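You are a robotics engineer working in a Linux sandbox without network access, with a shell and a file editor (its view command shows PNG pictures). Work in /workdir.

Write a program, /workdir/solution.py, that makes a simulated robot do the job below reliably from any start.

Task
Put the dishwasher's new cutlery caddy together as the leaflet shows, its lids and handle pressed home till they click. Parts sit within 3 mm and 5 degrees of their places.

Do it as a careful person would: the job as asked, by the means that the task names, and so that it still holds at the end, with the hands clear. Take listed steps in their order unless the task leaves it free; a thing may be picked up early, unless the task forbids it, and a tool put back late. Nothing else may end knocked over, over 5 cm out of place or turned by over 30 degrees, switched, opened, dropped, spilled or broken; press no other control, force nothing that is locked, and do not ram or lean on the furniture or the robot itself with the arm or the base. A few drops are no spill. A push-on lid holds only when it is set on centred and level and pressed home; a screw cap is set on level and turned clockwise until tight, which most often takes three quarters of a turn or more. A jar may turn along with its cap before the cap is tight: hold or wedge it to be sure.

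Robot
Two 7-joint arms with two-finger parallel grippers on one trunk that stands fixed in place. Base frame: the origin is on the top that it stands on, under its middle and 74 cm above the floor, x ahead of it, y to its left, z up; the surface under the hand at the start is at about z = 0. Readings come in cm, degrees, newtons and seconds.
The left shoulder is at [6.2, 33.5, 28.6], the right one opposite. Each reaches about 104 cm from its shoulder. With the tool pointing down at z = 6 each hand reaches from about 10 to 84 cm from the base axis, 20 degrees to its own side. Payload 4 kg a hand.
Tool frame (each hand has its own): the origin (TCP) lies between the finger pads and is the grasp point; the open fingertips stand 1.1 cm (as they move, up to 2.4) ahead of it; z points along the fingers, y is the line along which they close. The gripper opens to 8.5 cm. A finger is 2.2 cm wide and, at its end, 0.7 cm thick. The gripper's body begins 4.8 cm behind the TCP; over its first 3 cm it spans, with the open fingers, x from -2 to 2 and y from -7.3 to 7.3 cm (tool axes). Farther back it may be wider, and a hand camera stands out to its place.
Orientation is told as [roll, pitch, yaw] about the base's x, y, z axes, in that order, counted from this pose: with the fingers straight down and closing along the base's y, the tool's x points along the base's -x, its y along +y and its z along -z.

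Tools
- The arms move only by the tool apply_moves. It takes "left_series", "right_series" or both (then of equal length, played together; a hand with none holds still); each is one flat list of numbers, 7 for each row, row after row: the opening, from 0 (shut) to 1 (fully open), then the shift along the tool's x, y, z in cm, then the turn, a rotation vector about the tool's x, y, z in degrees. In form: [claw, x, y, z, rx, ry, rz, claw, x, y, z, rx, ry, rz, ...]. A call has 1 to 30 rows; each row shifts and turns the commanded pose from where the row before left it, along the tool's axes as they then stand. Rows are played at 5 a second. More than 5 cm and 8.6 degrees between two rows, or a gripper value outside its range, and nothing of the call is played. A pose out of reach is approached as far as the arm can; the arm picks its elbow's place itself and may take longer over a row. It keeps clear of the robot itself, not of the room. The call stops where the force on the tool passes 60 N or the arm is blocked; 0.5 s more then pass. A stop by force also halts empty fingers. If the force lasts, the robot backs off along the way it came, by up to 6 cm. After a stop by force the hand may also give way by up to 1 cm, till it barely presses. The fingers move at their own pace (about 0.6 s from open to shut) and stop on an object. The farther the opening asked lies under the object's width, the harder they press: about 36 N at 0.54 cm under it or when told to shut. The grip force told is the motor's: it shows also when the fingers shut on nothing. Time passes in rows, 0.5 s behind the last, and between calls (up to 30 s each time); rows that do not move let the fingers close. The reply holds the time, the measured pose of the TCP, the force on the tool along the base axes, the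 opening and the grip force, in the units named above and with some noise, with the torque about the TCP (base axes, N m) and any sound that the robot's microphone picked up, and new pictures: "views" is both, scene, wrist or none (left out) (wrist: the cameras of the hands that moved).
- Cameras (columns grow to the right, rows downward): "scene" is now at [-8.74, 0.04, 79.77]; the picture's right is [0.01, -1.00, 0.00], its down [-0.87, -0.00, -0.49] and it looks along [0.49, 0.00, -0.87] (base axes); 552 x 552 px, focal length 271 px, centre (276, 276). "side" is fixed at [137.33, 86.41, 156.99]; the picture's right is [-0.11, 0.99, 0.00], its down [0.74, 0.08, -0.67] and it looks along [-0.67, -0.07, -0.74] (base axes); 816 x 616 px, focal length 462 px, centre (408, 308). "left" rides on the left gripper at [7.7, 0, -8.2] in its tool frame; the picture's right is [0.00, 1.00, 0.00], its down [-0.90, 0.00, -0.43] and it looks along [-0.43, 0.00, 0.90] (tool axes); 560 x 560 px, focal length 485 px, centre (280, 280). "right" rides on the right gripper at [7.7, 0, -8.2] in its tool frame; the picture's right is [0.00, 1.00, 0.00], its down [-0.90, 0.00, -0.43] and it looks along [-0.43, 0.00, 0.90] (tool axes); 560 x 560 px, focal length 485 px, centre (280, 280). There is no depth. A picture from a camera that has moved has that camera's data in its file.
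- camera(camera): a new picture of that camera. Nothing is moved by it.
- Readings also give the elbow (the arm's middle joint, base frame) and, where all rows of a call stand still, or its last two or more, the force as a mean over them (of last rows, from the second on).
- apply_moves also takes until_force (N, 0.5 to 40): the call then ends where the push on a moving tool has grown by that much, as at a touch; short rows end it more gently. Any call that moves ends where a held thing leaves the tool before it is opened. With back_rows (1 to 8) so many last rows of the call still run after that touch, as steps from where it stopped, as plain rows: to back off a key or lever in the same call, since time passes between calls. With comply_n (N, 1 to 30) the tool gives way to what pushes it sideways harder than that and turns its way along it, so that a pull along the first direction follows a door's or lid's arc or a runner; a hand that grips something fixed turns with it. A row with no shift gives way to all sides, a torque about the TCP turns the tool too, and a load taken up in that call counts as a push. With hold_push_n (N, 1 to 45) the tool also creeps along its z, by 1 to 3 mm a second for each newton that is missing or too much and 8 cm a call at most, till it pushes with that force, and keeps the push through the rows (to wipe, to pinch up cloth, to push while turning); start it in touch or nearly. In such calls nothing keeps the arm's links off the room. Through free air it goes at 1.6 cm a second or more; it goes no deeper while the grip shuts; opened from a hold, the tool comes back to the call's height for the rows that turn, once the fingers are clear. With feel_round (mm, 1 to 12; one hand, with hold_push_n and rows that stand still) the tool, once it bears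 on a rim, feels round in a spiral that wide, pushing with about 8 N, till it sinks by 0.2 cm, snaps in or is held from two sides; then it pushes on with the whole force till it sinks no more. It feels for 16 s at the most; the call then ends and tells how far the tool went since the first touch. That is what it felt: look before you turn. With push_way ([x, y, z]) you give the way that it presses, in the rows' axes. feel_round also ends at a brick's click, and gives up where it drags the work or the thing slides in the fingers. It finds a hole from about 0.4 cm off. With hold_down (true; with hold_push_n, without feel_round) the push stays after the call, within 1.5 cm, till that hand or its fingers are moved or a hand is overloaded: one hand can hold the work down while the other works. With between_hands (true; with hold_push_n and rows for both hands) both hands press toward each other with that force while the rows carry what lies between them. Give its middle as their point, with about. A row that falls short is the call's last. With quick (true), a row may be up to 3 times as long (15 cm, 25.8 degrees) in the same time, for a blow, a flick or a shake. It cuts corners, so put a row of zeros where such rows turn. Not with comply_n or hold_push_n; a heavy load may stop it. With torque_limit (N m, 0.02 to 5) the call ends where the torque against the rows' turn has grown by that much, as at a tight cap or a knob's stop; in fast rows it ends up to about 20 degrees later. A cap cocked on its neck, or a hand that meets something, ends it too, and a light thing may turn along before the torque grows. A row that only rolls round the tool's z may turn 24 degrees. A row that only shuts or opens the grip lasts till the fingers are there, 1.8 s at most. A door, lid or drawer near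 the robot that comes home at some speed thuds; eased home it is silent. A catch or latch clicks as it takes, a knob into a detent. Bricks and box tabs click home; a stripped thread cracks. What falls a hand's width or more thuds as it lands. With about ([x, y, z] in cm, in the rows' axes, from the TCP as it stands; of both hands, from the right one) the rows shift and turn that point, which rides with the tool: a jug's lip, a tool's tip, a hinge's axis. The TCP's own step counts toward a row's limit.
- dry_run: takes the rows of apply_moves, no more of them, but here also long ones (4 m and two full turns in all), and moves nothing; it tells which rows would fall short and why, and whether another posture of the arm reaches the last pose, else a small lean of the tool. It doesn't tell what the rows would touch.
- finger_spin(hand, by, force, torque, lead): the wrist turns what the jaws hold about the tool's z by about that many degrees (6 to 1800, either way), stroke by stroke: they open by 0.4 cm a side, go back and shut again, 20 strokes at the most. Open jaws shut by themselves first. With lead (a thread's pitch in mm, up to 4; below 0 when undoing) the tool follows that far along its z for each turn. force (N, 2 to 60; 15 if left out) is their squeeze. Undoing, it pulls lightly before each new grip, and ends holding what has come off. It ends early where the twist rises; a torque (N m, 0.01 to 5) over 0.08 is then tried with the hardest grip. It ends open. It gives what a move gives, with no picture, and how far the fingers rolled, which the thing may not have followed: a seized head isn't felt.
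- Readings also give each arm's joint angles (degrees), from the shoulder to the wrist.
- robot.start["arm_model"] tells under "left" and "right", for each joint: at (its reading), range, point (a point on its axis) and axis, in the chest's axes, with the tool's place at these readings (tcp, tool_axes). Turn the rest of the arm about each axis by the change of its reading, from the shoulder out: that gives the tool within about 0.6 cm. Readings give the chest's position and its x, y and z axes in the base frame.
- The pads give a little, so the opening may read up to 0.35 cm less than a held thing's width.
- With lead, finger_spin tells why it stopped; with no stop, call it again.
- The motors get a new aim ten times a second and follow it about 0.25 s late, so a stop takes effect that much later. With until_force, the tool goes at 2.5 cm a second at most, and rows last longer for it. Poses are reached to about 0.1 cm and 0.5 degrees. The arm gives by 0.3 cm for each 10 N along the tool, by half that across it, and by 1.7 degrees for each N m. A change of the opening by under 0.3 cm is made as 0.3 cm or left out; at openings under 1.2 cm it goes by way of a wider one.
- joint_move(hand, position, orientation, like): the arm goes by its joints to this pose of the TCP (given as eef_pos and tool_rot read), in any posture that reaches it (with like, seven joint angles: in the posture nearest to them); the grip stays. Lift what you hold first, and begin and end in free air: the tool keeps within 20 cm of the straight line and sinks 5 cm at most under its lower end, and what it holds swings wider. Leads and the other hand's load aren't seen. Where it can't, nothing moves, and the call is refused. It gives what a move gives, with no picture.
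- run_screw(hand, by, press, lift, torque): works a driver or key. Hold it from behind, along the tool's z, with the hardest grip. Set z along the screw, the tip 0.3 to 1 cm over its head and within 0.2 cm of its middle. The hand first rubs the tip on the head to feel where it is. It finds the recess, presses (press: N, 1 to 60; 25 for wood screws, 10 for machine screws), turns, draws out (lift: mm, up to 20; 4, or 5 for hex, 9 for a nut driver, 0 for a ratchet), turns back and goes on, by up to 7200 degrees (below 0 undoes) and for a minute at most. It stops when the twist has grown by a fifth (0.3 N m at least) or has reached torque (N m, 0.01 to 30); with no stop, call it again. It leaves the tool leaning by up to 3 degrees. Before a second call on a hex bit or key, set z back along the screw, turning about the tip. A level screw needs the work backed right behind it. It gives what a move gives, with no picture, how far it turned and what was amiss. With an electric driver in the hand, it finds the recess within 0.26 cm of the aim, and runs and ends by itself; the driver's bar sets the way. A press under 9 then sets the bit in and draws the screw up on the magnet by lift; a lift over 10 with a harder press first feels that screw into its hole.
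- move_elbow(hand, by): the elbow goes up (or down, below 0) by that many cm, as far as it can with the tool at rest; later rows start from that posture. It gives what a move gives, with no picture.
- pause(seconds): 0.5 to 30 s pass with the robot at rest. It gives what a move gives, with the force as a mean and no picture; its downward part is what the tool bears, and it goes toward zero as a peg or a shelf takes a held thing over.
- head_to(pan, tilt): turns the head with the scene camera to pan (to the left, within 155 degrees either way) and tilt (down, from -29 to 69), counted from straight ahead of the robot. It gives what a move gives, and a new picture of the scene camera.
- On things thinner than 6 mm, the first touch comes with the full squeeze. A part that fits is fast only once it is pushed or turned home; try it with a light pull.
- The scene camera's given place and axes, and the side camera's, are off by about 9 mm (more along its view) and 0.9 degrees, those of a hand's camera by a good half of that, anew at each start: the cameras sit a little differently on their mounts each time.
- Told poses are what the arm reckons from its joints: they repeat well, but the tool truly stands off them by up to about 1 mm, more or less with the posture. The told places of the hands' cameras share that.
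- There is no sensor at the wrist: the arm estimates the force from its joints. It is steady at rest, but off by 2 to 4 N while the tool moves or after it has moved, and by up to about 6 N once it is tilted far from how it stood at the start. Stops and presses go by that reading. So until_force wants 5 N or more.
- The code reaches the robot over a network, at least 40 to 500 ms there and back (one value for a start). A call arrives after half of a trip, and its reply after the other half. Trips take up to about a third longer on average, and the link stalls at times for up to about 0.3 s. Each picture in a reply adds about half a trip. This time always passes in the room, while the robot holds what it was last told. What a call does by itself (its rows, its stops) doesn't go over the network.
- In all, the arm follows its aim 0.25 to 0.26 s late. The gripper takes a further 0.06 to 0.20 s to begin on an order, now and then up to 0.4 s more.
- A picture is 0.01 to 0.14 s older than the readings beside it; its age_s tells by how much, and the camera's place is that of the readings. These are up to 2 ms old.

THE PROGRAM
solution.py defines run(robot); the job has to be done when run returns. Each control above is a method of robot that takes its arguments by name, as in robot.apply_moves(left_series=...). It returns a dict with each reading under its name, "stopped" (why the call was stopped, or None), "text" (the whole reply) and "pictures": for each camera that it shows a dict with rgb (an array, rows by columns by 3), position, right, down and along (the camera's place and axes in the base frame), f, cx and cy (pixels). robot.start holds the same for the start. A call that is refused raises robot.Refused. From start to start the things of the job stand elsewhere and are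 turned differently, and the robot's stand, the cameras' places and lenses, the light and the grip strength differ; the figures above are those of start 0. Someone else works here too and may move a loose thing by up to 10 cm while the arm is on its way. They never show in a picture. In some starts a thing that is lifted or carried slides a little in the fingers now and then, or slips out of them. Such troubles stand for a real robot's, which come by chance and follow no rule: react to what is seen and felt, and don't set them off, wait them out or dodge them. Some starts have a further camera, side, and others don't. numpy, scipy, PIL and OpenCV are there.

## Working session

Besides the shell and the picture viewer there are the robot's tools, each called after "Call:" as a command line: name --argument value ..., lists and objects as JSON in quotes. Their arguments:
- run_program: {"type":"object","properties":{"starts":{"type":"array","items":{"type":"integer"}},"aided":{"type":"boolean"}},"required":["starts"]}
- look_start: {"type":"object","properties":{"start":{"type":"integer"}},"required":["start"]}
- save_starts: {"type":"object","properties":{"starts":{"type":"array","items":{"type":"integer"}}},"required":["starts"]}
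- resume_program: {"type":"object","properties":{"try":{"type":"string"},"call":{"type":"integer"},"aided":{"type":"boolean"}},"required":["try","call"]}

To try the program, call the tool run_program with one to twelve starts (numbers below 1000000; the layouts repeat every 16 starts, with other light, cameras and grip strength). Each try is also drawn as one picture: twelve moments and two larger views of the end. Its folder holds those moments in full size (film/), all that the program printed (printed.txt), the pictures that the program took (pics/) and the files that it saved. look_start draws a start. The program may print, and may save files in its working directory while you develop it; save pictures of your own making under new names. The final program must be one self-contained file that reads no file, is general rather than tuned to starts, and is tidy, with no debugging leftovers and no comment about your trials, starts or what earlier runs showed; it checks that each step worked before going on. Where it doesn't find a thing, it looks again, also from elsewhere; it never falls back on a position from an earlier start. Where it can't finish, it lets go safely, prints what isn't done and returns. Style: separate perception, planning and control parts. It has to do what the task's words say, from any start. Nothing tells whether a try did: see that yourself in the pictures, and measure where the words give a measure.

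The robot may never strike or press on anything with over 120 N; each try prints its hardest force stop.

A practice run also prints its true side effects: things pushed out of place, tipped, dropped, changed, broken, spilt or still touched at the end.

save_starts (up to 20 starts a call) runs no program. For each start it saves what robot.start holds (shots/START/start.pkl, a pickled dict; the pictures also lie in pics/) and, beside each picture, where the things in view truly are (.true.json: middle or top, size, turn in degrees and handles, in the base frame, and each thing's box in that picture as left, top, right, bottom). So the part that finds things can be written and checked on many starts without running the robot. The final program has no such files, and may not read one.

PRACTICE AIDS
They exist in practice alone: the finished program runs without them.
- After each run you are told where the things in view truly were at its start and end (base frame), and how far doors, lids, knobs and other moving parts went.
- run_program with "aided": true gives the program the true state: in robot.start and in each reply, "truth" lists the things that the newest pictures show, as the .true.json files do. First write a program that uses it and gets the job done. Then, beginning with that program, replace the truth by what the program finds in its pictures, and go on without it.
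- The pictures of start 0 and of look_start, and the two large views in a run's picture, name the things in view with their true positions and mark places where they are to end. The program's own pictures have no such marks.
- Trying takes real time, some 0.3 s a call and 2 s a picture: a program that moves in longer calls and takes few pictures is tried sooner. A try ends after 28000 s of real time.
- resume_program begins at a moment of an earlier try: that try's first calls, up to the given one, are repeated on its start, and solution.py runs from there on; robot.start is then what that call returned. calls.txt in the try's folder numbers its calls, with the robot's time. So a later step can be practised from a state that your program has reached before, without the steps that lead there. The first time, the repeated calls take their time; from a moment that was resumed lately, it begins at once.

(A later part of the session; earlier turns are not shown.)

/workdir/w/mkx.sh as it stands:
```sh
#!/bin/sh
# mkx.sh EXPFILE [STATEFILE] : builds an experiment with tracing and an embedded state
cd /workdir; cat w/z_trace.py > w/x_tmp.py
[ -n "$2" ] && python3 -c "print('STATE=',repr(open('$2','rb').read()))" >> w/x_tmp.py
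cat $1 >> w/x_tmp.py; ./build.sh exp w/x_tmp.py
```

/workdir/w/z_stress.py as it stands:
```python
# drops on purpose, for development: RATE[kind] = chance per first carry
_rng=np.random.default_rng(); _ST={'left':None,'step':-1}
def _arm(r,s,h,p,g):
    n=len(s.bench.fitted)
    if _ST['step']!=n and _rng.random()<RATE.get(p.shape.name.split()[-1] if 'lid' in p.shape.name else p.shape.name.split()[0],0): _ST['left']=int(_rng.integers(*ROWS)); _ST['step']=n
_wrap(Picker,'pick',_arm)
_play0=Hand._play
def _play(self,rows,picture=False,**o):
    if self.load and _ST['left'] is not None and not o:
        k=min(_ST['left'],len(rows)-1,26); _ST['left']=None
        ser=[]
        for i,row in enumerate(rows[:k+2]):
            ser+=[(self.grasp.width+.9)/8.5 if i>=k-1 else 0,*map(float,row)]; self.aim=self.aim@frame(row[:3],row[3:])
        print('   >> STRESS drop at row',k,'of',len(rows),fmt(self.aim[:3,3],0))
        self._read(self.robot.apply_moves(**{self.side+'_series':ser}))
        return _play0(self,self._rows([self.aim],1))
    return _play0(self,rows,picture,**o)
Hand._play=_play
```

```bash
cd /workdir && cat src/f_control.py src/g_scout.py
```

```text
# ----------------------------------------------------------------------------------------------
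# Control
# ----------------------------------------------------------------------------------------------

class Trouble(Exception):
    """A step did not go as planned."""


class Unreachable(Trouble):
    """An arm has no free way to where it should go."""


class Astray(Trouble):
    """A part is not where it should be. It comes with the pose at which it was last known."""

    def __init__(self, part, how):
        super().__init__(f"the {part.shape.name} {how}")
        self.part = part


class Hand:
    """One arm. It keeps track of the commanded pose and turns poses into rows."""

    AIM_STEP = 0.1      # the arm follows its aim in steps of this size

    def __init__(self, robot, side):
        self.robot, self.side = robot, side
        model = robot.start["arm_model"][side]
        self.shoulder = np.add(robot.start["chest position"], model["point"][1])
        self.joint_sense = np.sign(model["axis"][0][2])
        self.load = None        # the held part, with its pose in the tool's frame
        self.grasp = None       # and how it is held
        self.mount = np.eye(4)
        self.claw = 8.5         # the commanded opening
        self.clicks = 0         # how often something was heard to click home
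        self._read(robot.start)
        self.aim = self.pose

    def _read(self, reply):
        self.pose = frame(reply[self.side + "_eef_pos"])
        turn = Rotation.from_euler("xyz", reply[self.side + "_tool_rot"], degrees=True)
        self.pose[:3, :3] = turn.as_matrix() @ np.diag([-1.0, 1.0, -1.0])
        self.opening = reply[self.side + "_opening"]
        self.joints = reply[self.side + "_joint angles"]
        self.clicks += sum(str(reply.get("heard")).count(word) for word in ("snap", "click"))
        if reply["stopped"] or any("out of reach" in key for key in reply):
            self.aim = self.pose
        if self.load and ("left the tool" in str(reply["stopped"]) or self.opening < 0.94 * self.grasp.width - 0.2):
            part, self.load = self.load.moved(self.pose), None
            raise Astray(part, "slipped out of the fingers")

    def _rows(self, poses, step, turn_step=8.5):
        """The rows that lead from the commanded pose through these poses."""
        rows, here = [], self.aim
        for pose in poses:
            shift, turn = pose[:3, 3] - here[:3, 3], turn_between(here, pose)
            count = int(max(1, np.ceil(np.linalg.norm(shift) / step), np.ceil(np.linalg.norm(turn) / turn_step)))
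            for _ in range(count):
                rows.append([*(shift @ here[:3, :3] / count), *(turn / count)])
                here = here @ frame(rows[-1][:3], rows[-1][3:])
        return rows

    def _series(self, rows):
        return {self.side + "_series": [float(value) for row in rows for value in (min(1, self.claw / 8.5), *row)]}

    def _play(self, rows, picture=False, **options):
        """Plays rows until they end or are stopped, and returns the last reply."""
        while True:
            batch, rows = rows[:30], rows[30:]
            views = "wrist" if picture and not rows else "none"
            reply = self.robot.apply_moves(views=views, **self._series(batch), **options)
            for row in batch:
                self.aim = self.aim @ frame(row[:3], row[3:])
            self._read(reply)
            if not rows or self.aim is self.pose:
                return reply

    def move(self, poses, step=4.9, look=False, rest=True):
        """Goes through the poses in free air and comes to rest. With look, returns the view from there."""
        reply = self._play(self._rows(poses + poses[-1:] * (2 if look else int(rest)), step), picture=look)
        if reply["stopped"] or distance(self.pose, poses[-1]) > 2.5 or (look and not reply["pictures"]):
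            self.take_posture(self.joints)
            raise Trouble(f"the {self.side} arm did not get to its goal ({reply['stopped'] or 'out of reach'})")
        return self._view(reply["pictures"][self.side]) if look else None

    def _view(self, picture):
        axes = np.column_stack([picture["right"], picture["down"], picture["along"]])
        position = self.pose[:3, 3] + axes @ CAMERA_IN_TOOL[:3, :3].T @ CAMERA_IN_TOOL[:3, 3]
        fingers = [box.grown(0.15).moved(self.pose) for box in finger_boxes(self.opening)]
        return View({**picture, "position": position}, self.mount, fingers)

    def centre(self, goal, point):
        """Corrects sideways until a point that rides with the tool is as near to its place as it gets."""
        for _ in range(3):
            steps = np.round((place(goal, point) - place(self.pose, point))[:2] / self.AIM_STEP / 1.1)
            if not steps.any():
                break
            self.move([shifted(self.aim, *(steps * self.AIM_STEP))])

    def push(self, shift, force=6.0, step=0.5):
        """Goes straight by at most this shift, and tells whether something pushed back that hard."""
        return bool(self._play(self._rows([shifted(self.aim, *shift)], step), until_force=force)["stopped"])

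    def lower(self, depth, force=6.0, step=0.5):
        return self.push(-depth * UP, force, step)

    def bear_down(self, force):
        """Creeps straight down until the tool pushes with this force."""
        self._play(self._rows([self.aim] * 15, 1.0), hold_push_n=force, push_way=(-self.aim[2, :3]).tolist())
        self.aim = shifted(self.pose, z=-0.03 * force)

    def lift(self, height, step=1.5):
        self._play(self._rows([shifted(self.aim, z=height)], step))

    def back_off(self, by):
        self._play(self._rows([backed(self.aim, by)], 1.5))

    def relax(self):
        """Takes the downward push off the tool."""
        self.lift(max(0.0, self.pose[2, 3] - self.aim[2, 3]), step=0.5)

    def untwist(self):
        """Brings the arm into the posture with its elbow up and its joints in mid-range."""
        bearing, upper, elbow, bend, turn = posture(self.shoulder, self.pose)
        self.take_posture([bearing * self.joint_sense, upper, 0, elbow, 0, bend, turn * self.joint_sense])

    def take_posture(self, like):
        """Makes the present pose the commanded one, with the joints as near to the given angles as they can be."""
        angles = Rotation.from_matrix(self.pose[:3, :3] @ np.diag([-1, 1, -1])).as_euler("xyz", degrees=True)
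        with contextlib.suppress(self.robot.Refused):
            reply = self.robot.joint_move(hand=self.side, position=self.pose[:3, 3].tolist(),
                                          orientation=angles.tolist(), like=[float(angle) for angle in like])
            self.aim = self.pose
            self._read(reply)

    def set_opening(self, opening):
        self.claw = opening
        self._play(self._rows([self.aim], 1.0))

    def shut_in_place(self, width):
        """Closes on something that lies on the ground, drawing back by as much as the fingertips advance."""
        for opening in np.arange(self.claw - 0.4, max(width - 0.9, 1.2), -0.4):
            advance, self.claw = finger_reach(opening) - finger_reach(self.opening), opening
            self.back_off(advance)
            if self.opening > opening + 0.25:
                break
        self.set_opening(0)

    def hold(self, shape, grip, grasp):
        """Takes note of a part in the fingers, with its pose in the tool's frame."""
        self.load, self.grasp = Part(shape, grip), replace(grasp, pose=inverse(grip))

    def release(self):
        self.load = None
        self.set_opening(self.grasp.opening)

    def reaches(self, poses):
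        rows = self._rows(poses[::-(len(poses) // 25 + 1)][::-1], 100.0, 170.0)
        try:
            return self.side + " hand would fall short" not in self.robot.dry_run(**self._series(rows))
        except self.robot.Refused:
            return False

    def boxes(self):
        return hand_boxes(max(self.opening, self.claw)) + (self.load.boxes() if self.load else [])


class Arms:
    """Both arms. Mostly one works while the other waits at the side."""

    HIGH = 29.0         # from this height of the tool on, an arm may change its posture

    def __init__(self, robot):
        self.hands = [Hand(robot, "left"), Hand(robot, "right")]
        self.bench = Bench([hand.shoulder for hand in self.hands])
        self.out = list(self.hands)

    def other(self, hand):
        return self.hands[1 - self.hands.index(hand)]

    def holder(self):
        return next((hand for hand in self.hands if hand.load), None)

    def obstacles(self, hand):
        other = self.other(hand)
        return self.bench.obstacles() + [box.moved(other.pose) for box in other.boxes()]

    def other_arm(self, hand):
        return limbs(self.other(hand).shoulder, self.other(hand).pose)

    def use(self, hand):
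        """Makes room for one hand, or with None parks both. An empty hand gives way to one with a part first."""
        if self.holder() in self.out and self.holder() is not hand and distance(*(h.pose for h in self.hands)) < 40:
            hand = None
        for other in sorted(self.out, key=lambda other: other.load is not None):
            if other is not hand:
                self.travel(other, waiting_places(other, self.bench))
                self.out.remove(other)

    def way(self, hand, goal, onward=()):
        """A free way to a goal from which the arm also reaches some further poses, or None."""
        for poses in routes(hand.shoulder, hand.aim, goal, hand.boxes(), self.obstacles(hand)):
            if hand.reaches(poses + list(onward)):
                return poses
        return None

    def untwist(self, hand, limit):
        """Resets an arm whose upper arm has rolled further than a limit, and tells whether it did."""
        if abs(hand.joints[2]) < limit or distance(hand.pose, self.other(hand).pose) < 35:
            return False
        if hand.pose[2, 3] < self.HIGH:
            hand.lift(self.HIGH + 1 - hand.pose[2, 3], step=4)
        hand.untwist()
        return abs(hand.joints[2]) < limit

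    def ease(self, hand):
        """Takes a hand a short way out of a tight spot, if it is in one, and tells whether it did."""
        obstacles = self.obstacles(hand) + [ground(BOARD_TOP)]
        ways = escapes(hand.shoulder, hand.aim, hand.boxes(), obstacles, self.other_arm(hand))
        for poses in filter(hand.reaches, ways[:8]):
            hand.move(poses, step=2.5)
            return True
        return False

    def travel(self, hand, goals, look=False, onward=()):
        """Goes to the first of some poses that is free and in reach."""
        self.out += [] if hand in self.out else [hand]
        self.untwist(hand, np.inf if hand.load else 90)
        for _ in range(4):
            for goal in goals[:10]:
                poses = self.way(hand, goal, onward)
                if poses:
                    return hand.move(poses, look=look)
            if not (goals and (self.ease(hand) or self.untwist(hand, 20))):
                break
        raise Unreachable(f"the {hand.side} hand has no free way to its goal")

    def view_of(self, hand, point, range_, wish):
        hand.claw = 8.5
        boxes, obstacles = hand.boxes(), self.obstacles(hand) + [ground(BOARD_TOP + 3)]
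        goals = (goal for goal in viewpoints(hand.shoulder, self.other_arm(hand), np.array(point, float), range_, wish)
                 if clearance([goal], boxes, obstacles) > 2.5)
        return self.travel(hand, list(itertools.islice(goals, 10)), look=True)


# ----------------------------------------------------------------------------------------------
# Looking round
# ----------------------------------------------------------------------------------------------

@dataclass
class Look:
    """How a kind of part is looked for and looked at."""
    count: int          # how many there are
    support: float      # what a sighting needs to count
    points: int
    range_: float       # from how far it is measured
    turns: tuple = (0,)     # and with the hand turned by how much from the grasp


LOOKS = {LONG_DIVIDER: Look(1, 0.80, 180, 33), CROSS_DIVIDER: Look(3, 0.76, 100, 26), HANDLE: Look(1, 0.78, 160, 33, (90, -90)),
         BLUE_LID: Look(4, 0.85, 140, 23), ORANGE_LID: Look(2, 0.85, 140, 23)}
SURVEY = ((31, 5), (29, 34), (33, -30), (31, -14), (40, -25), (20, 15), (20, -15), (40, 25), (28, -50), (28, 48))
DOUBT = 0.22        # by so much the support may fall short once a part is expected there
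SURVEY_RANGE, CADDY_RANGE = 47, 31
SIDESTEPS = ((0, 4), (4, 0), (-1, -2.6), (-2.6, -1))     # of the camera, across its view, to tell depth
ROUGH_SHELL = replace(SHELL, spread=(1, 1, 1, 1, 1, 2))     # as seen by a camera that is not yet calibrated
ROUGH_RISES = np.arange(-1.5, 1.6, 0.5)


def shows_shell(sighting):
    return sighting.support > 0.7 and sighting.points > 150


class Scout:
    """Takes the hand cameras where they are needed and keeps the bench up to date."""

    def __init__(self, arms):
        self.arms, self.bench = arms, arms.bench

    def hand_for(self, spot):
        """The nearer hand, unless that one holds something; the other makes room for it."""
        hand = self.arms.hands[0 if spot[1] > 0 else 1]
        hand = self.arms.other(hand) if hand.load else hand
        self.arms.use(hand)
        return hand

    def views(self, spots, wishes=(from_above(),), range_=SURVEY_RANGE):
        """Views of one spot after another, each with its spot and its hand."""
        for spot, wish in itertools.product(spots, wishes):
            try:
                hand = self.hand_for(spot)
                yield spot, hand, self.arms.view_of(hand, (*spot, 0), range_, wish)
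            except Unreachable:
                continue

    # The caddy

    def find_shell(self, shape, rises=(0,)):
        last = [self.bench.shell.pose[:2, 3]] if self.bench.shell else []
        for spot, _, view in self.views([*last, *SURVEY]):
            for sighting in filter(shows_shell, search(shape, view, spot, 20, count=2, rises=rises)):
                return self.bench.note_shell(sighting.pose)
        raise Trouble("the shell was not found")

    def calibrate(self, hand):
        """Learns how the hand's camera sits from the shell as seen from five sides."""
        side = np.sign(hand.shoulder[1])
        for _ in range(3):
            self.arms.use(hand)
            hand.mount = np.eye(4)
            views, poses = [], []
            for turn, lean in ((135, 25), (65, 5), (0, -10), (-65, 5), (-135, 25)):
                shell = self.bench.shell.pose
                view = self.arms.view_of(hand, shell[:3, 3], CADDY_RANGE, from_above(turn * side, lean))
                sighting = refine(ROUGH_SHELL, view, shell, rises=ROUGH_RISES, radius=3.5)
                if shows_shell(sighting):
                    views.append(view)
                    poses.append(sighting.pose)
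            if len(views) >= 4:
                mount, shell, misfit = calibrate_camera(views, poses)
                if misfit < 1.2:
                    hand.mount = mount
                    return self.bench.note_shell(shell)
            self.find_shell(ROUGH_SHELL, ROUGH_RISES)
        raise Trouble(f"the {hand.side} camera could not be calibrated")

    def caddy_shape(self):
        return replace(SHELL, screens=self.bench.covers())

    def view_caddy(self, hand):
        """Looks at the caddy from above and measures where it stands."""
        for turn in (None, 90, -90):
            self.arms.use(hand)
            view = self.arms.view_of(hand, self.bench.shell.pose[:3, 3], CADDY_RANGE, from_above(turn))
            sighting = refine(self.caddy_shape(), view, self.bench.shell.pose)
            if shows_shell(sighting):
                self.bench.note_shell(sighting.pose)
                return view
            self.find_shell(self.caddy_shape())
        raise Trouble("the caddy could not be measured")

    def seated(self, view, shape, seat):
        """Whether a view shows a part in its seat."""
        expected = self.bench.shell.pose @ seat
        covers = [box.moved(self.bench.shell.pose) for box in self.bench.covers()]
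        sighting = fit_pose(OVER_CADDY.get(shape, shape), [view], expected, (0.15, 0.15, 0.1, 0.3, 0.3, 1), covers, 4)
        if shape in SLOTS and not unbroken_top(view, shape, sighting.pose, self.bench.shell.pose):
            return False
        return sighting.support > (0.65 if shape in LIDS else 0.43) and distance(sighting.pose, expected) < 0.35

    # The loose parts

    def missing(self, shape):
        return LOOKS[shape].count - sum(part.shape is shape for part in self.bench.loose + self.bench.fitted)

    def confirm(self, part):
        """Looks at an upright part from closer by and from another side, and tells whether it is really there."""
        look = LOOKS[part.shape]
        view = self.arms.view_of(self.hand_for(part.pose[:2, 3]), part.pose[:3, 3], look.range_ + 5, from_above(75, 0))
        sighting = refine(part.shape, view, part.pose, self.bench.boxes())
        return sighting.support > look.support - DOUBT and sighting.points > look.points / 2

    def note_standing(self, shape, view, spot):
        """Notes the upright parts of one kind that a view shows and that are not yet known."""
        screens = [box.grown(0.5) for box in self.bench.boxes() + self.bench.shell.boxes()]
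        for sighting in search(shape, view, spot, 22, screens, self.missing(shape) + 1):
            part, look = Part(shape, sighting.pose), LOOKS[shape]
            likely = sighting.support > look.support - DOUBT / 2 and sighting.points >= look.points and tilt(part.pose) < 20
            if likely and self.missing(shape) and self.bench.has_room(part):
                with contextlib.suppress(Unreachable):
                    if sighting.support > look.support or self.confirm(part):
                        self.bench.note(part)

    def survey(self):
        """Finds the parts, looking from one place after another until none is missing."""
        for spot, _, view in self.views(SURVEY):
            for shape in filter(self.missing, LOOKS):
                self.note_standing(shape, view, spot)
            if not any(map(self.missing, LOOKS)):
                break

    def screens(self, hand, part):
        other = self.arms.other(hand)
        fingers = [box.grown(0.15).moved(other.pose) for box in hand_boxes(other.opening)]
        return [box.grown(0.1) for box in self.bench.boxes(without=part)] + fingers

    def sight(self, hand, view, range_, part, earlier=()):
        """Adds views from close beside a first one, and looks in them for a part in any pose. Returns it with the views."""
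        start, views, screens = hand.aim, [view], self.screens(hand, part)
        for shift in SIDESTEPS:
            poses = self.arms.way(hand, shifted(start, *view.pose[:3, :2] @ shift))
            if poses:
                views.append(hand.move(poses, look=True))
        if len(views) < 4:
            raise Unreachable(f"the {hand.side} hand has no room to look round")
        points = self.bench.unexplained(surface_points(views, range_), screens)
        sighting = locate(part.shape, [*views, *earlier], tinted(part.shape, view, points), part.pose, screens)
        if sighting:
            self.bench.clutter = points[~inside_any(Part(part.shape, sighting.pose).boxes(), points, 1.0)]
        return sighting, views

    def study(self, hand, part, other_eye, earlier=()):
        """Measures a part in any pose, from its broad side and not from where another eye is. Returns the views."""
        range_, eyes = LOOKS[part.shape].range_ + 4, [other_eye]
        for _ in range(2):
            wish = facing(part, self.screens(hand, part), self.bench.behind(), eyes)
            view = self.arms.view_of(hand, part.face()[:3, 3], range_, wish)
            sighting, views = self.sight(hand, view, range_, part, earlier)
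            if sighting:
                part.pose = sighting.pose
                return views
            eyes.append(view.pose[:3, 3])
        raise Astray(part, "is not where it seemed to be")

    def hunt(self, lost):
        """Finds a part that has fallen or been moved: from several sides round where it last was, then everywhere."""
        shape, round_about = lost.shape, (from_above(), from_above(90, -5), from_above(-90, -5), from_above(0, -5))
        known = len(self.bench.loose)
        for spot, hand, view in itertools.chain(self.views([lost.pose[:2, 3]], round_about), self.views(SURVEY)):
            self.note_standing(shape, view, spot)
            if len(self.bench.loose) > known:
                return self.bench.loose[-1]
            with contextlib.suppress(Astray, Unreachable):
                sighting, views = self.sight(hand, view, SURVEY_RANGE, lost)
                if sighting:
                    part = Part(shape, sighting.pose, upright=False)
                    self.study(hand, part, view.pose[:3, 3], views[:2])
                    if self.bench.has_room(part):
                        self.bench.note(part)
                        return part
        raise Trouble(f"the {shape.name} was not found")
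```

```bash
cd /workdir && cat src/h_job.py; cat w/z_trace.py; cat w/z_dev.py
```

```text
# ----------------------------------------------------------------------------------------------
# Taking parts up
# ----------------------------------------------------------------------------------------------

class Picker:
    """Takes a part up, however it lies, and gets it into a grasp with which it can be set in."""

    def __init__(self, scout):
        self.scout, self.arms, self.bench = scout, scout.arms, scout.bench
        self.failures = []      # tool poses at which a grasp came to nothing

    def fetch(self, shape, seat):
        """Takes up a part of one kind: one that is in the way on the caddy, or else the nearest that stands."""
        parts = sorted((part for part in self.bench.loose if part.shape is shape),
                       key=lambda part: (not part.upright, distance(part.pose, seat)))
        for part in list(filter(self.bench.on_caddy, parts)) or parts:
            options = grasp_options(self.arms.hands, self.bench, part, seat, self.failures)
            for hand, grasp in itertools.islice(options, 10):
                self.arms.use(hand)
                with contextlib.suppress(Unreachable):
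                    return (self.pick if part.upright else self.catch)(hand, part, grasp)
        raise Unreachable(f"no {shape.name} is in reach")

    def pick(self, hand, part, grasp):
        shape, look, tool = part.shape, LOOKS[part.shape], part.stance() @ grasp.pose
        overs = [aimed_at(frame(turn=(0, 0, turn)) @ tool, part.pose[:3, 3], look.range_) for turn in look.turns]
        hand.claw = 8.5
        view = self.arms.travel(hand, [min(overs, key=lambda pose: strain(hand.shoulder, pose))], look=True,
                                onward=[shifted(tool, z=z) for z in (5, 0, 12)])
        sighting = refine(shape, view, part.pose, self.bench.boxes(without=part))
        if sighting.support < look.support - DOUBT or angle_between(turned_like(sighting.pose, part.pose), part.pose) > 20:
            raise Astray(part, "is not where it was")
        part.pose = turned_like(sighting.pose, part.pose)
        self.take(hand, part, grasp, [view])
        hand.lift(4)
        return hand

    def catch(self, hand, part, grasp):
        """Takes up a part that has fallen."""
        hand.claw = grasp.opening
        if not self.arms.way(hand, part.pose @ grasp.approach[-1], [part.pose @ grasp.entry]):
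            raise Unreachable(f"the {part.shape.name} cannot be reached that way")
        views = self.size_up(hand, part, grasp)
        if not views:
            raise Trouble(f"the {part.shape.name} lies otherwise than it seemed")
        self.take(hand, part, grasp, views)
        way = way_out(hand.pose, hand_boxes(hand.opening) + part.moved(inverse(hand.pose)).boxes(), self.bench.obstacles())
        if hand.push(5 * way, force=20):
            self.failures.append(part.pose @ grasp.entry)
            hand.release()
            hand.back_off(8)
            raise Astray(part, "is caught on something")
        return hand

    def size_up(self, hand, part, grasp):
        """Measures a part from aside and, if the grasp still suits, brings the hand in line and returns some views."""
        expected = part.pose
        views = self.scout.study(hand, part, (part.pose @ grasp.approach[3] @ CAMERA_IN_TOOL)[:3, 3])
        giver = self.arms.holder()
        if giver:
            giver.hold(part.shape, inverse(giver.pose) @ part.pose, giver.grasp)
        unchanged = distance(part.pose, expected) < 0.6 and angle_between(part.pose, expected) < 8
        if not (leaves_room(giver.grasp, grasp, margin=0.4) if giver else unchanged):
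            return None
        hand.claw = grasp.opening
        self.arms.travel(hand, [part.pose @ grasp.approach[-1]], onward=[part.pose @ grasp.entry])
        return views[:2]

    def take(self, hand, part, grasp, earlier):
        """Measures a part again from close by, puts the fingers round it and shuts them."""
        shape, screens = part.shape, self.scout.screens(hand, part)
        model, spread = (shape, shape.spread) if part.upright else (FALLEN[shape].model, (0.5, 0.5, 0.5, 3, 3, 3))
        way = -UP if part.upright else (part.pose @ grasp.entry)[:3, 2]

        def short_of(gap):
            return shifted(part.stance() @ grasp.entry, *(-gap * way))

        hand.claw = grasp.opening
        start = max(grasp.depth + 2.5, (short_of(0) - hand.aim)[:3, 3] @ way - 8)
        view = hand.move([short_of(start), short_of(grasp.depth + 2.5)], look=True)
        part.pose = fit_pose(model, [*earlier, view], part.pose, spread, screens, reach=4 if part.upright else 8).pose
        try:
            if fit_pose(model, [view], part.pose, [0.03] * 6, screens, reach=3).support < 0.4:
                raise Astray(part, "has moved")
            hand.move([short_of(grasp.depth + 1)])
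            self.close_on(hand, part, grasp, short_of(0), way)
        except Astray:
            self.failures.append(short_of(0))
            hand.set_opening(grasp.opening)
            hand.move([short_of(11)], step=1.5)
            raise
        self.bench.forget(part)
        grip = jaws_aligned(inverse(hand.pose) @ part.stance()) if grasp.final else inverse(grasp.pose)
        hand.hold(shape, grip, grasp)

    def close_on(self, hand, part, grasp, tool, way):
        """The last stretch. Round a flat thing the fingers feel for what it lies on."""
        if not grasp.final:
            hand.centre(shifted(tool, *(-(grasp.depth + 1) * way)), (0, 0, FINGER_REACH))
        if hand.push((grasp.depth + 1 + 0.4 * grasp.flat) * way, force=6 if grasp.flat else 8):
            if grasp.final or (tool - hand.pose)[:3, 3] @ way > 0.15 + 0.35 * grasp.depth:
                raise Astray(part, "cannot be got at that way")
            hand.back_off(0.05)
        if part.upright:
            hand.centre(tool, (0, 0, FINGER_REACH))
        if grasp.final:
            hand.set_opening(0)
        else:
            hand.shut_in_place(grasp.width)
        leeway = 0.2 + 0.05 * grasp.width
        if not -leeway < hand.opening - grasp.width < (grasp.opening if grasp.skew else leeway + 0.2 * (not part.upright)):
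            raise Astray(part, "is not in the fingers")

    def hand_over(self, giver, seat):
        """Passes the held part to the other hand, and returns that one."""
        taker = self.arms.other(giver)
        for _ in range(6):
            self.arms.use(giver)
            for tool, grasp in itertools.islice(handovers(giver, taker, self.bench, seat, self.failures), 1):
                try:
                    self.arms.travel(giver, [tool])
                    part = giver.load.moved(giver.pose)
                    views = self.size_up(taker, part, grasp)
                except (Unreachable, Astray):
                    if not giver.load:
                        raise
                    self.failures.append(tool @ giver.load.pose @ grasp.entry)
                    continue
                if views:
                    self.take(taker, part, grasp, views)
                    giver.release()
                    giver.back_off(14)
                    return taker
        raise Unreachable(f"the {giver.load.shape.name} cannot be passed to the other hand")

    def check_grip(self, hand):
        """Has the other hand measure how the part sits in the fingers."""
        self.arms.use(self.arms.other(hand))
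        part = hand.load.moved(hand.pose)
        self.scout.study(self.arms.other(hand), part, hand.pose[:3, 3] + 30 * UP)
        held = inverse(part.pose) @ hand.pose
        firm = any(distance(held, grasp.pose) < 0.3 + grasp.depth / 2 and angle_between(held, grasp.pose) < 10
                   for grasp in FINAL_GRASPS[part.shape])
        hand.hold(part.shape, jaws_aligned(inverse(held)) if firm else inverse(held), replace(hand.grasp, final=firm))

    def put_down(self, hand):
        """Lays the held part on free table."""
        self.arms.use(hand)
        self.arms.travel(hand, resting_places(hand, self.bench))
        hand.lower(5)
        hand.release()
        hand.lift(15)


# ----------------------------------------------------------------------------------------------
# Setting parts in
# ----------------------------------------------------------------------------------------------

class Fitter:
    """Brings a held part into its seat by sight and touch."""

    def __init__(self, scout):
        self.scout, self.arms, self.bench = scout, scout.arms, scout.bench

    def hover(self, hand, seat):
        """Carries the held part over its seat and measures both there. Returns the tool's pose for the seat."""
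        shape = hand.load.shape
        target, _ = placing(hand.shoulder, self.bench.shell.pose @ seat, hand.load.pose)
        way_round = inverse(self.bench.shell.pose) @ target
        over = shifted(target, z=shape.height - seat[2, 3] + 3.0)
        self.arms.use(hand)
        view = self.arms.travel(hand, [over @ hand.grasp.pose], look=True)
        if shape in LIDS:
            sighting = held_lid(shape, view, hand.pose @ hand.load.pose, closing_axis(hand.load.pose), hand.opening)
            if sighting.support > 0.45:
                hand.hold(shape, inverse(hand.pose) @ sighting.pose, hand.grasp)
        held = [box.grown(0.15) for box in hand.load.moved(hand.pose).boxes()]
        shell = fit_pose(self.scout.caddy_shape(), [view], self.bench.shell.pose, (0.1, 0.1, 0.05, 0.05, 0.05, 0.3),
                         held, reach=6)
        if shell.support < 0.6:
            raise Trouble("the caddy has moved")
        self.bench.note_shell(shell.pose)
        return self.bench.shell.pose @ way_round @ hand.grasp.pose

    def come_down(self, hand, goal, gap):
        """Brings the held part's foot to a small gap over the rim, straight above its seat."""
        foot = place(hand.load.pose, (0, 0, -hand.load.shape.height))
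        hand.move([at_height(goal, hand.aim[2, 3])], step=1.0, rest=False)
        if not hand.lower(place(hand.pose, foot)[2] - self.bench.shell.pose[2, 3] - gap):
            hand.centre(goal, foot)

    def feel_in(self, hand, floor, past, pattern, step=0.5):
        """Lowers the tool toward one height, tapping round for the way in until it gets past another."""
        middle, axes = hand.aim, level(hand.aim @ hand.load.pose)[:3, :2]
        for offset in pattern:
            if offset.any():
                over = shifted(hand.aim, z=0.25)
                hand.move([over, over, at_height(shifted(middle, *axes @ offset), over[2, 3])])
            hand.lower(hand.aim[2, 3] - floor, step=step)
            if hand.pose[2, 3] < past:
                return
        raise Trouble(f"the {hand.load.shape.name} does not go in")

    def set_in(self, hand, seat):
        """Sets the held part in, presses it home and lets go."""
        shape, clicks = hand.load.shape, hand.clicks
        goal = self.hover(hand, seat)
        home = goal[2, 3]
        self.come_down(hand, goal, 0.3 if shape in LIDS else 1.6)
        if shape in SLOTS:
            floor = home - 0.4 if shape is LONG_DIVIDER else home + hand.grasp.depth + 0.4
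            self.feel_in(hand, floor, home + DIVIDER_HEIGHT - 1.5, tap_pattern(0.13, 3, 1))
            if hand.pose[2, 3] > floor + 0.5:
                self.feel_in(hand, floor, floor + (2 if shape is LONG_DIVIDER else 0.5), tap_pattern(0.07, 2, 2))
        else:
            if shape is HANDLE:
                self.feel_in(hand, home - 1, home + 2.05, tap_pattern(0.17, 3, 1), step=0.3)
            else:
                self.feel_in(hand, home - 0.6, home + 0.33, tap_pattern(0.11, 3, 3), step=0.2)
            self.press_home(hand, clicks)
        hand.relax()
        hand.release()
        hand.lift(5)

    def press_home(self, hand, clicks):
        for force in (25, 40):
            if hand.clicks == clicks:
                hand.lower(4, force, step=0.15)
        if hand.clicks == clicks:
            hand.bear_down(45)
        if hand.clicks == clicks:
            raise Trouble(f"the {hand.load.shape.name} did not click")

    def tamp(self, hand, shape, seat):
        """Pushes a divider down with the fingertips, and tells whether they then feel it level with the rim."""
        rim = self.bench.shell.pose[2, 3]
        hand.set_opening(0)
        for force in (6, 12, 20):
            hand.lower(hand.aim[2, 3] - rim, force)
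            over_rim = corners_of([box.moved(hand.pose) for box in finger_boxes(0)])[:, 2].min() - rim
            if over_rim < 0.35:
                break
        hand.lift(6)
        return -0.8 < over_rim < 0.35


# ----------------------------------------------------------------------------------------------
# The job
# ----------------------------------------------------------------------------------------------

class Assembly:
    ATTEMPTS = 12

    def __init__(self, robot):
        self.arms = Arms(robot)
        self.bench = self.arms.bench
        self.scout = Scout(self.arms)
        self.picker, self.fitter = Picker(self.scout), Fitter(self.scout)
        self.troubles = (Trouble, robot.Refused)
        self.astray = None      # the part that has to be found again
        self.home = False       # whether the step's part was heard or felt to go home

    def prepare(self):
        self.scout.find_shell(ROUGH_SHELL, ROUGH_RISES)
        for hand in self.arms.hands:
            self.scout.calibrate(hand)
        self.scout.survey()

    def work(self, shape, seat):
        """Fetches the step's part, unless it is in hand, sets it in and checks it."""
        hand = self.arms.holder()
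        if not hand:
            if not any(part.shape is shape for part in self.bench.loose):
                self.scout.hunt(Part(shape, self.bench.shell.pose @ seat))
            hand = self.picker.fetch(shape, self.bench.shell.pose @ seat)
        while not hand.grasp.final:
            hand = self.picker.hand_over(hand, self.bench.shell.pose @ seat)
        self.fitter.set_in(hand, seat)
        self.home = shape not in SLOTS or self.fitter.tamp(hand, shape, seat)
        self.astray = Part(shape, self.bench.shell.pose @ seat, upright=False)
        if not (self.home and self.scout.seated(self.scout.view_caddy(hand), shape, seat)):
            raise Astray(self.astray, "does not seem to sit in its place")

    def review(self, shape, seat):
        """Takes the hands clear and finds out how things stand. Tells whether the step is done after all."""
        self.clear()
        holder = self.arms.holder()
        hand = self.scout.hand_for(self.arms.out[0].shoulder if self.arms.out else (0, 0))
        view = self.scout.view_caddy(hand)
        if holder:
            if holder.grasp.final:
                self.picker.check_grip(holder)
            return False
        if not self.astray:
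            return False
        self.bench.forget(self.astray)
        expected = self.bench.shell.pose @ seat
        if self.scout.seated(view, shape, seat):
            part = Part(shape, expected, upright=False)
            self.bench.note(part)
        else:
            part = self.scout.hunt(self.astray)
        self.astray = None
        if distance(part.pose, expected) > 0.4 or angle_between(turned_like(part.pose, expected), expected) > 5:
            return False
        if shape in SLOTS:
            self.arms.use(hand)
            tips = [shifted(expected @ grasp.pose, z=grasp.depth + 3) for grasp in FINAL_GRASPS[shape]]
            self.arms.travel(hand, sorted(tips[:2], key=lambda tool: strain(hand.shoulder, tool)))
            self.home = self.fitter.tamp(hand, shape, seat)
        if self.home:
            self.bench.forget(part)
        return self.home

    def clear(self):
        for hand in self.arms.out:
            hand.lift(max(0.0, 26 - hand.pose[2, 3]))
            self.arms.untwist(hand, 60 if hand.load else 35)

    def persist(self, first, again):
        """Does something, and after each trouble takes it up again."""
        for attempt in range(self.ATTEMPTS):
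            try:
                return again() if attempt else first()
            except self.troubles as trouble:
                print("Trouble:", trouble)
                if isinstance(trouble, Astray):
                    self.astray = trouble.part
        raise Trouble("it did not work after several attempts")

    def step(self, shape, seat):
        self.astray, self.home, self.picker.failures = None, False, []
        self.persist(lambda: self.work(shape, seat), lambda: self.review(shape, seat) or self.work(shape, seat))
        self.bench.fitted.append(Part(shape, seat))

    def finish(self):
        """Puts down what is still in hand and parks both arms."""
        self.clear()
        if self.arms.holder():
            self.picker.put_down(self.arms.holder())
        self.arms.use(None)

    def run(self):
        try:
            self.persist(self.prepare, lambda: self.clear() or self.prepare())
            for shape, seat in STEPS:
                self.step(shape, seat)
        except Trouble:
            print("Not fitted:", ", ".join(shape.name for shape, _ in STEPS[len(self.bench.fitted):]))
        with contextlib.suppress(Trouble):
            self.persist(self.finish, self.finish)


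def run(robot):
    Assembly(robot).run()
import sys as _sys
def _wrap(owner,name,after,before=None):
    f=getattr(owner,name) if owner else globals()[name]
    def g(*a,**k):
        if before: before(*a,**k)
        r=f(*a,**k)
        if after: after(r,*a,**k)
        return r
    setattr(owner,name,g) if owner else globals().__setitem__(name,g)
def _nm(h): return h.load.shape.name if h.load else None
def _tr(name,p):
    t=true_of(name,p); return f'true {t["centre"]} yaw {t["yaw"]} tilt {t["tilt"]}' if t else 'true ?'
def _mid(shape,pose):
    c=corners_of(shape.solids); return place(pose,(c.min(0)+c.max(0))/2)
def _ps(shape,pose): m=_mid(shape,pose); return f'mid{fmt(m)} h{heading(pose):.0f} t{tilt(pose):.0f} | '+_tr(shape.name,m)
def _gs(g): return f'grasp{fmt(g.pose[:3,3],1)} z{fmt(g.pose[:3,2],1)} w{g.width:.1f} d{g.depth:.1f} sk{g.skew} {"FINAL" if g.final else ""}'
def _fit(r,shape,views,guess,*a,**k):
    c=_sys._getframe(2).f_code.co_name
    if c not in ('refine','<listcomp>','<genexpr>','best','<lambda>','fits'): print(f'      #{REC.n} fit[{c}] {shape.name} {r.support:.2f}/{r.points} d{fmt(vec(inverse(guess)@r.pose))} at{fmt(r.pose[:3,3])}')
_wrap(None,'fit_pose',_fit)
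def _ref(r,shape,view,rough,*a,**k):
    if _sys._getframe(2).f_code.co_name not in ('search','<listcomp>') or r.support>.68: print(f'      #{REC.n} refine {shape.name} {r.support:.2f}/{r.points} at{fmt(r.pose[:3,3])} h{heading(r.pose):.1f} t{tilt(r.pose):.1f}')
_wrap(None,'refine',_ref)
_wrap(None,'locate',lambda r,s,v,p,*a: print(f'   >> #{REC.n} locate[{_sys._getframe(3).f_code.co_name}] of {len(p)} '+(f'{r.support:.2f}/{r.points} {_ps(s,r.pose)}' if r else 'none')))
_wrap(None,'held_lid',lambda r,s,v,e,*c: print(f'      #{REC.n} held {s.name} {r.support:.2f}/{r.points} d{fmt(vec(inverse(e)@r.pose))}'))
_wrap(None,'calibrate_camera',lambda r,*a: print('   mount',fmt(vec(r[0])),'shell',fmt(vec(r[1])),'misfit %.2f'%r[2],len(a[0])))
_wrap(Hand,'push',lambda r,h,d,force=6,*a,**k: show(h,f'push({fmt(d)},{force:g}) {"HIT" if r else "free"}',_nm(h)))
_wrap(Hand,'lift',lambda r,h,d,**k: d>2 and show(h,f'lift({d:.1f})',_nm(h)))
_wrap(Hand,'untwist',lambda r,h: print('   untwist',h.side,h.joints))
_wrap(Hand,'set_opening',lambda r,h,d: show(h,f'opening({d:.1f})',_nm(h)))
_wrap(Hand,'centre',lambda r,h,g,p: show(h,f'centre err{fmt((place(h.pose,p)-place(g,p))[:2])} rot{fmt(turn_between(g,h.pose),1)}',_nm(h)))
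_wrap(Fitter,'hover',lambda r,s,h,*a: (show(h,'hover',_nm(h)),print('      grip',fmt(vec(h.load.pose@frame(turn=(180,0,0)))),h.joints,'goal',fmt(r[:3,3]))))
_wrap(Arms,'ease',lambda r,s,h: r and show(h,'>> eased'))
_wrap(Fitter,'tamp',lambda r,*a: r or print('   >> not flush'))
_wrap(Picker,'take',lambda r,s,h,p,g,v: (not p.upright) and print(f'   >> #{REC.n} taken o={h.opening} {_ps(p.shape,p.pose)}'),lambda s,h,p,g,v: print(f'   {"  " if p.upright else ">>"} #{REC.n} take {h.side} {_gs(g)} at{fmt((p.pose@g.entry)[:3,3],0)} dir{fmt((p.pose@g.entry)[:3,2],1)}'))
_wrap(Picker,'check_grip',lambda r,s,h: print('   >> grip checked',_gs(h.grasp)))
_wrap(Scout,'hunt',lambda r,s,l: print('   >> hunted #',REC.n,'upright' if r.upright else 'fallen',_ps(r.shape,r.pose)))
_wrap(Scout,'survey',lambda r,s,*a: print('   survey #',REC.n,[(p.shape.name[:3],fmt(p.pose[:3,3],0)) for p in s.bench.loose]))
_pp=lambda p:p and (p.shape.name,p.pose,p.upright)
def _state(s,*a):
    _pickle.dump(dict(call=REC.n+globals().get('CALL0',0),mounts=[h.mount for h in s.arms.hands],claws=[h.claw for h in s.arms.hands],aims=[h.aim for h in s.arms.hands],loads=[(_pp(h.load),h.grasp and {k:v for k,v in h.grasp.__dict__.items() if k not in('entry','approach')}) for h in s.arms.hands],out=[h.side for h in s.arms.out],shell=s.bench.shell.pose,back=s.bench.back,clutter=s.bench.clutter[::2].repeat(2,0).astype('f2'),leaflet=s.bench.leaflet and (s.bench.leaflet.pose,s.bench.leaflet.half),fixtures=[(b.pose,b.half) for b in s.bench.fixtures],loose=[_pp(p) for p in s.bench.loose],fitted=[_pp(p) for p in s.bench.fitted],astray=_pp(s.astray),home=s.home),open(f'state{REC.n}.pkl','wb'))
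_wrap(Assembly,'step',None,lambda s,shape,seat: print('==',shape.name,fmt(seat[:3,3]),'#',REC.n,'t',REC.last.get('t'),'real',round(_time.time()-_T0)))
_T0=_time.time()
_wrap(Assembly,'step',None,lambda s,*a: REC.seen.__setitem__('step',REC.n))
_wrap(Assembly,'work',None,lambda s,*a:(_state(s),print('   -- work #',REC.n)))
_wrap(Assembly,'review',None,lambda s,*a:(_state(s),print('   -- review #',REC.n)))
_wrap(Assembly,'finish',None,lambda s:print('== FINISH',len(s.bench.fitted),'of',len(STEPS)))
def restore(robot,state):
    st=_pickle.loads(state); a=Assembly(robot); S={s.name:s for s in LOOKS}; P=lambda p:p and Part(S[p[0]],*p[1:])
    for h,m,c,aim,(l,g) in zip(a.arms.hands,st['mounts'],st['claws'],st['aims'],st['loads']): h.mount=m; h.claw=c; h.aim=aim; h.load=P(l); h.grasp=g and Grasp(**g)
    a.arms.out=[h for h in a.arms.hands if h.side in st['out']]
    a.bench.note_shell(st['shell']); a.bench.clutter=st.get('clutter',a.bench.clutter); a.bench.back=st['back']; a.bench.leaflet=st.get('leaflet') and Box(*st['leaflet']); a.bench.fixtures=[Box(*b) for b in st['fixtures']]
    a.bench.loose=[P(p) for p in st['loose']]; a.bench.fitted=[P(p) for p in st['fitted']]; a.astray=P(st['astray']); a.home=st['home']
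    if a.astray: a.astray=next((p for p in a.bench.loose if distance(p.pose,a.astray.pose)<1e-6),a.astray)
    globals()['CALL0']=st['call']
    return a
def carry_on(a,steps=1,review=True):
    for i in range(steps):
        if len(a.bench.fitted)==len(STEPS): break
        shape,seat=STEPS[len(a.bench.fitted)]
        if i: a.step(shape,seat); continue
        again=lambda: a.review(shape,seat) or a.work(shape,seat)
        print('==',shape.name,fmt(seat[:3,3]),'# 0 t 0')
        a.persist(again if review else lambda:a.work(shape,seat),again); a.bench.fitted.append(Part(shape,seat))
    a.finish()


# ================= development only =================
import pickle as _pickle, time as _time
np.set_printoptions(precision=2, suppress=True, linewidth=200)
def vec(T): return np.r_[T[:3,3],Rotation.from_matrix(T[:3,:3]).as_rotvec(degrees=True)]
def fmt(v,n=2): return '['+' '.join(f'{x:.{n}f}' for x in np.ravel(v))+']'
class Recorder:
    def __init__(s, robot):
        s._r=robot; s.start=robot.start; s.Refused=robot.Refused; s.log=[]; s.n=0; s.last=robot.start; s._keep('start',{},robot.start); s.truth=robot.start.get('truth')
        s.seen={}
    def _keep(s,name,kw,r):
        q=dict(r); q['pictures']={c:{k:v for k,v in p.items() if k!='rgb'} for c,p in (r.get('pictures') or {}).items()}
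        s.log.append((name,kw,q))
    def __getattr__(s,name):
        f=getattr(s._r,name)
        def call(**kw):
            s.n+=1
            if s.n-s.seen.get('step',0)>330: raise SystemExit('too long')
            try: r=f(**kw)
            except s.Refused as e:
                s.log.append((name,kw,{'refused':str(e)})); print('   !! refused',s.n,name,e); raise
            s._keep(name,kw,r); s.last=r
            if r.get('truth'): s.truth=r['truth']
            extra={k:v for k,v in r.items() if not k.startswith(('left_','right_','chest','head','pict','stopped')) and k not in('t','text','truth') and 'joints allow' not in k}
            if name=='dry_run' and any('fall short' in k for k in r):
                v=[str(v)[:110] for k,v in r.items() if 'fall short' in k][0]
                if s.n-s.seen.get('dry',-9)>3: print('   ?? dry',s.n,list(kw)[0][0],len(list(kw.values())[0])//7,v)
                s.seen['dry']=s.n
            if name!='dry_run' and (extra or (r.get('stopped') and 'as much as was asked' not in r['stopped'])): print('   !!',s.n,r.get('t'),r.get('stopped'),extra)
            return r
        return call
    def save(s): _pickle.dump(s.log,open('log.pkl','wb'))
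REC=None
def true_of(name,p):
    c=[t for t in (REC.truth or []) if name.split()[0] in t['name'] and name.split()[-1] in t['name']]
    return min(c,key=lambda t:np.linalg.norm(np.array(t['centre'][:2])-p[:2])) if c else None
def show(h,tag,name=None):
    s=f'   #{REC.n} t={REC.last.get("t")} {tag} {h.side[0]} {fmt(h.pose[:3,3])} rot{REC.last.get(h.side+"_tool_rot")} F{REC.last.get(h.side+"_force")} o={h.opening}'
    t=name and true_of(name,h.pose[:3,3])
    if t: s+=f' | true {t["centre"]} yaw {t["yaw"]} tilt {t["tilt"]} rel {fmt(place(inverse(h.pose),t["centre"]))}'
    print(s)
if 'run' in globals(): _run=run
def run(robot):
    global REC
    import sys, traceback
    REC=Recorder(robot); t0=_time.time(); out=sys.stdout; sys.stdout=open('trace.txt','w',buffering=1)
    try: (experiment if 'experiment' in globals() else _run)(REC)
    except BaseException as e: traceback.print_exc(file=sys.stdout); print('EXC',repr(e),file=out)
    finally: sys.stdout=out; REC.save(); print('calls',REC.n,'real',round(_time.time()-t0),'cpu',round(_time.process_time()))
```

```bash
cd /workdir && cp -r src w/src_ctx7 && cat w/sub.py w/rs.py w/ev.py w/st.py && python3 w/ev.py 032_start8 | cut -c1-200 | head -60
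```

```text
def sub(f,a,b,n=1):
    f='/workdir/src/'+f if '/' not in f else f
    s=open(f).read(); assert a in s,(f,a); open(f,'w').write(s.replace(a,b) if n==0 else s.replace(a,b,n))
def cut(f,a,b,new):
    f='/workdir/src/'+f if '/' not in f else f
    s=open(f).read(); i=s.index(a); j=s.index(b,i) if b else len(s); open(f,'w').write(s[:i]+new+s[j:])
A,B,C,P,K,S,J='a_geometry.py','b_models.py','c_perception.py','e_planning.py','f_control.py','g_scout.py','h_job.py'
# rs.py RUN:CALL[:steps[:w]] ... : one experiment that carries on from any of these saved states (w = begin with work, not review)
import sys,glob,pickle,os
S={}
for a in sys.argv[1:]:
    run,call,steps,mode=(a.split(':')+['1','r'][len(a.split(':'))-2:])
    d=glob.glob(f'/workdir/runs/{run}*')[0]; raw=open(f'{d}/state{call}.pkl','rb').read(); L=pickle.load(open(d+'/log.pkl','rb'))
    k=int(call)
    while 'left_eef_pos' not in L[k][2]: k-=1
    r=L[k][2]; S[(r['t'],*r['left_eef_pos'],*r['right_eef_pos'])]=(raw,int(steps),mode=='r')
    print('resume',os.path.basename(d),'call',pickle.loads(raw)['call'])
open('/workdir/w/x_r.py','w').write(f'''STATES={S!r}
def experiment(robot):
    r=robot.start; key=min(STATES,key=lambda k:np.abs(np.subtract(k,(r['t'],*r['left_eef_pos'],*r['right_eef_pos']))).sum()); raw,steps,review=STATES[key]
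    carry_on(restore(robot,raw),steps,review)
''')
if os.environ.get('RATE'): open('/workdir/w/x_r.py','a').write(f"RATE={os.environ['RATE']}; ROWS={os.environ.get('ROWS','(2,14)')}\n"+open('/workdir/w/z_stress.py').read())
os.system('/workdir/w/mkx.sh /workdir/w/x_r.py')
import sys,re,glob
# events of traces: only steps with troubles; -v adds the >> lines
V="-v" in sys.argv; W=int(([a[2:] for a in sys.argv if a.startswith('-w')]+[150])[0])
for run in [a for a in sys.argv[1:] if a[0]!='-']:
  for d in sorted(glob.glob(f'/workdir/runs/{run}*')):
    T=open(d+'/trace.txt').read().split('\n'); steps=[[]]
    for l in T:
        if l.startswith('=='): steps.append([])
        steps[-1].append(l)
    print('##',d.split('/')[-1],*[l[3:] for l in T if 'FINISH' in l][:1],*[l for l in T if re.match(r'\S*Error',l)])
    for s in steps:
        if any(l.startswith('Trouble') for l in s):
            print(' ',s[0][3:].split(' t ')[0]); last=None; n=''
            for l in s[1:]:
                m=re.search(r'# ?(\d+)',l); n=m.group(1) if m else n
                if l.startswith('Trouble'): l=f'T#{n} '+re.sub(r'^the \w+ (divider|lid) |^the handle ','',l[9:])
                elif not ('>>' in l and (V or 'hunted' in l) or ('!!' in l and 'as much as was asked' not in l and "'snap'" not in l and V)): continue
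                l=re.sub(r' +',' ',l.replace('>>','')).strip()[:W]
                if l!=last: print('    ',l)
                last=l
exec(open('/workdir/w/dev.py').read())
class FH:
    def __init__(s,side,start):
        s.side=side; m=start['arm_model'][side]; s.shoulder=np.add(start['chest position'],m['point'][1])
def state(run,call=None):
    d=glob.glob(f'/workdir/runs/{run}*')[0]; L=load(run)
    fs=sorted(glob.glob(d+'/state*.pkl'),key=lambda f:int(f.split('state')[-1][:-4]))
    st=pickle.load(open(fs[-1] if call is None else d+f'/state{call}.pkl','rb'))
    hands=[FH(s,L[0][2]) for s in('left','right')]; b=Bench([h.shoulder for h in hands]); S={s.name:s for s in LOOKS}; P=lambda p:p and Part(S[p[0]],*p[1:])
    for h,(l,g) in zip(hands,st['loads']): h.load=P(l); h.grasp=g and Grasp(**g)
    b.note_shell(st['shell']); b.clutter=st.get('clutter',b.clutter); b.back=st['back']; b.leaflet=st.get('leaflet') and Box(*st['leaflet']); b.fixtures=[Box(*x) for x in st['fixtures']]; b.loose=[P(p) for p in st['loose']]; b.fitted=[P(p) for p in st['fitted']]
    st['astray']=P(st['astray']); st['M']=dict(zip(('left','right'),st['mounts']))
    return L,hands,b,st
def sightcase(run,last,shape,range_,statecall,n=5):
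    """the stereo set that ends at this call"""
    L,hands,b,st=state(run,statecall); ks=[k for k in range(last+1) if L[k][2].get('pictures')][-n:]
    V=[mkview(L[k][2],mount=st['M']) for k in ks]; h=[c for c in L[ks[0]][2]['pictures']][0]; o='left' if h=='right' else 'right'
    T=toolpose(L[ks[0]][2],o); scr=[x.grown(.1) for x in b.boxes()]+[x.grown(.15).moved(T) for x in hand_boxes(L[ks[0]][2][o+'_opening'])]
    P0=surface_points(V,range_); return V,P0,tinted(shape,V[0],b.unexplained(P0,scr)),scr,T,hands,b,L
def why(hands,b,part,seat):
    import collections; n=collections.Counter(); obstacles,floor=b.obstacles(without=part),ground(min(BOARD_TOP,part.lowest()+.1)); best=[]
    for g in FINAL_GRASPS[part.shape]+([] if part.upright else catches(part.shape)):
        tool=part.stance()@g.entry
        if tool[2,2]>=-.5: n['steep']+=1; continue
        if min(grasp_cost(h,g,tool,seat,[]) for h in hands)==np.inf: n['strain']+=1; continue
        bx=hand_boxes(g.opening)
        if clearance([tool],bx,[floor])<=-.25: n['floor']+=1; continue
        c=clearance([shifted(tool,z=z) for z in range(0,15,2)] if part.upright else part.pose@np.array(g.approach),bx,obstacles); best.append((c,g))
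        n['ok' if c>.25 else 'obst']+=1
    print(dict(n))
    for c,g in sorted(best,key=lambda e:-e[0])[:6]: print('  %.2f'%c,fmt(g.pose[:3,3],1),fmt(g.pose[:3,2],1),'w%.1f d%.1f sk%d'%(g.width,g.depth,g.skew),'cost %.1f'%g.cost,leads_on(part.shape,g))
## 032_start8
  cross divider [0.00 -5.90 -0.05] # 0
     T#176 the left arm did not get to its goal (out of reach)
     T#216 the left arm did not get to its goal (out of reach)
     T#256 the left arm did not get to its goal (out of reach)
```

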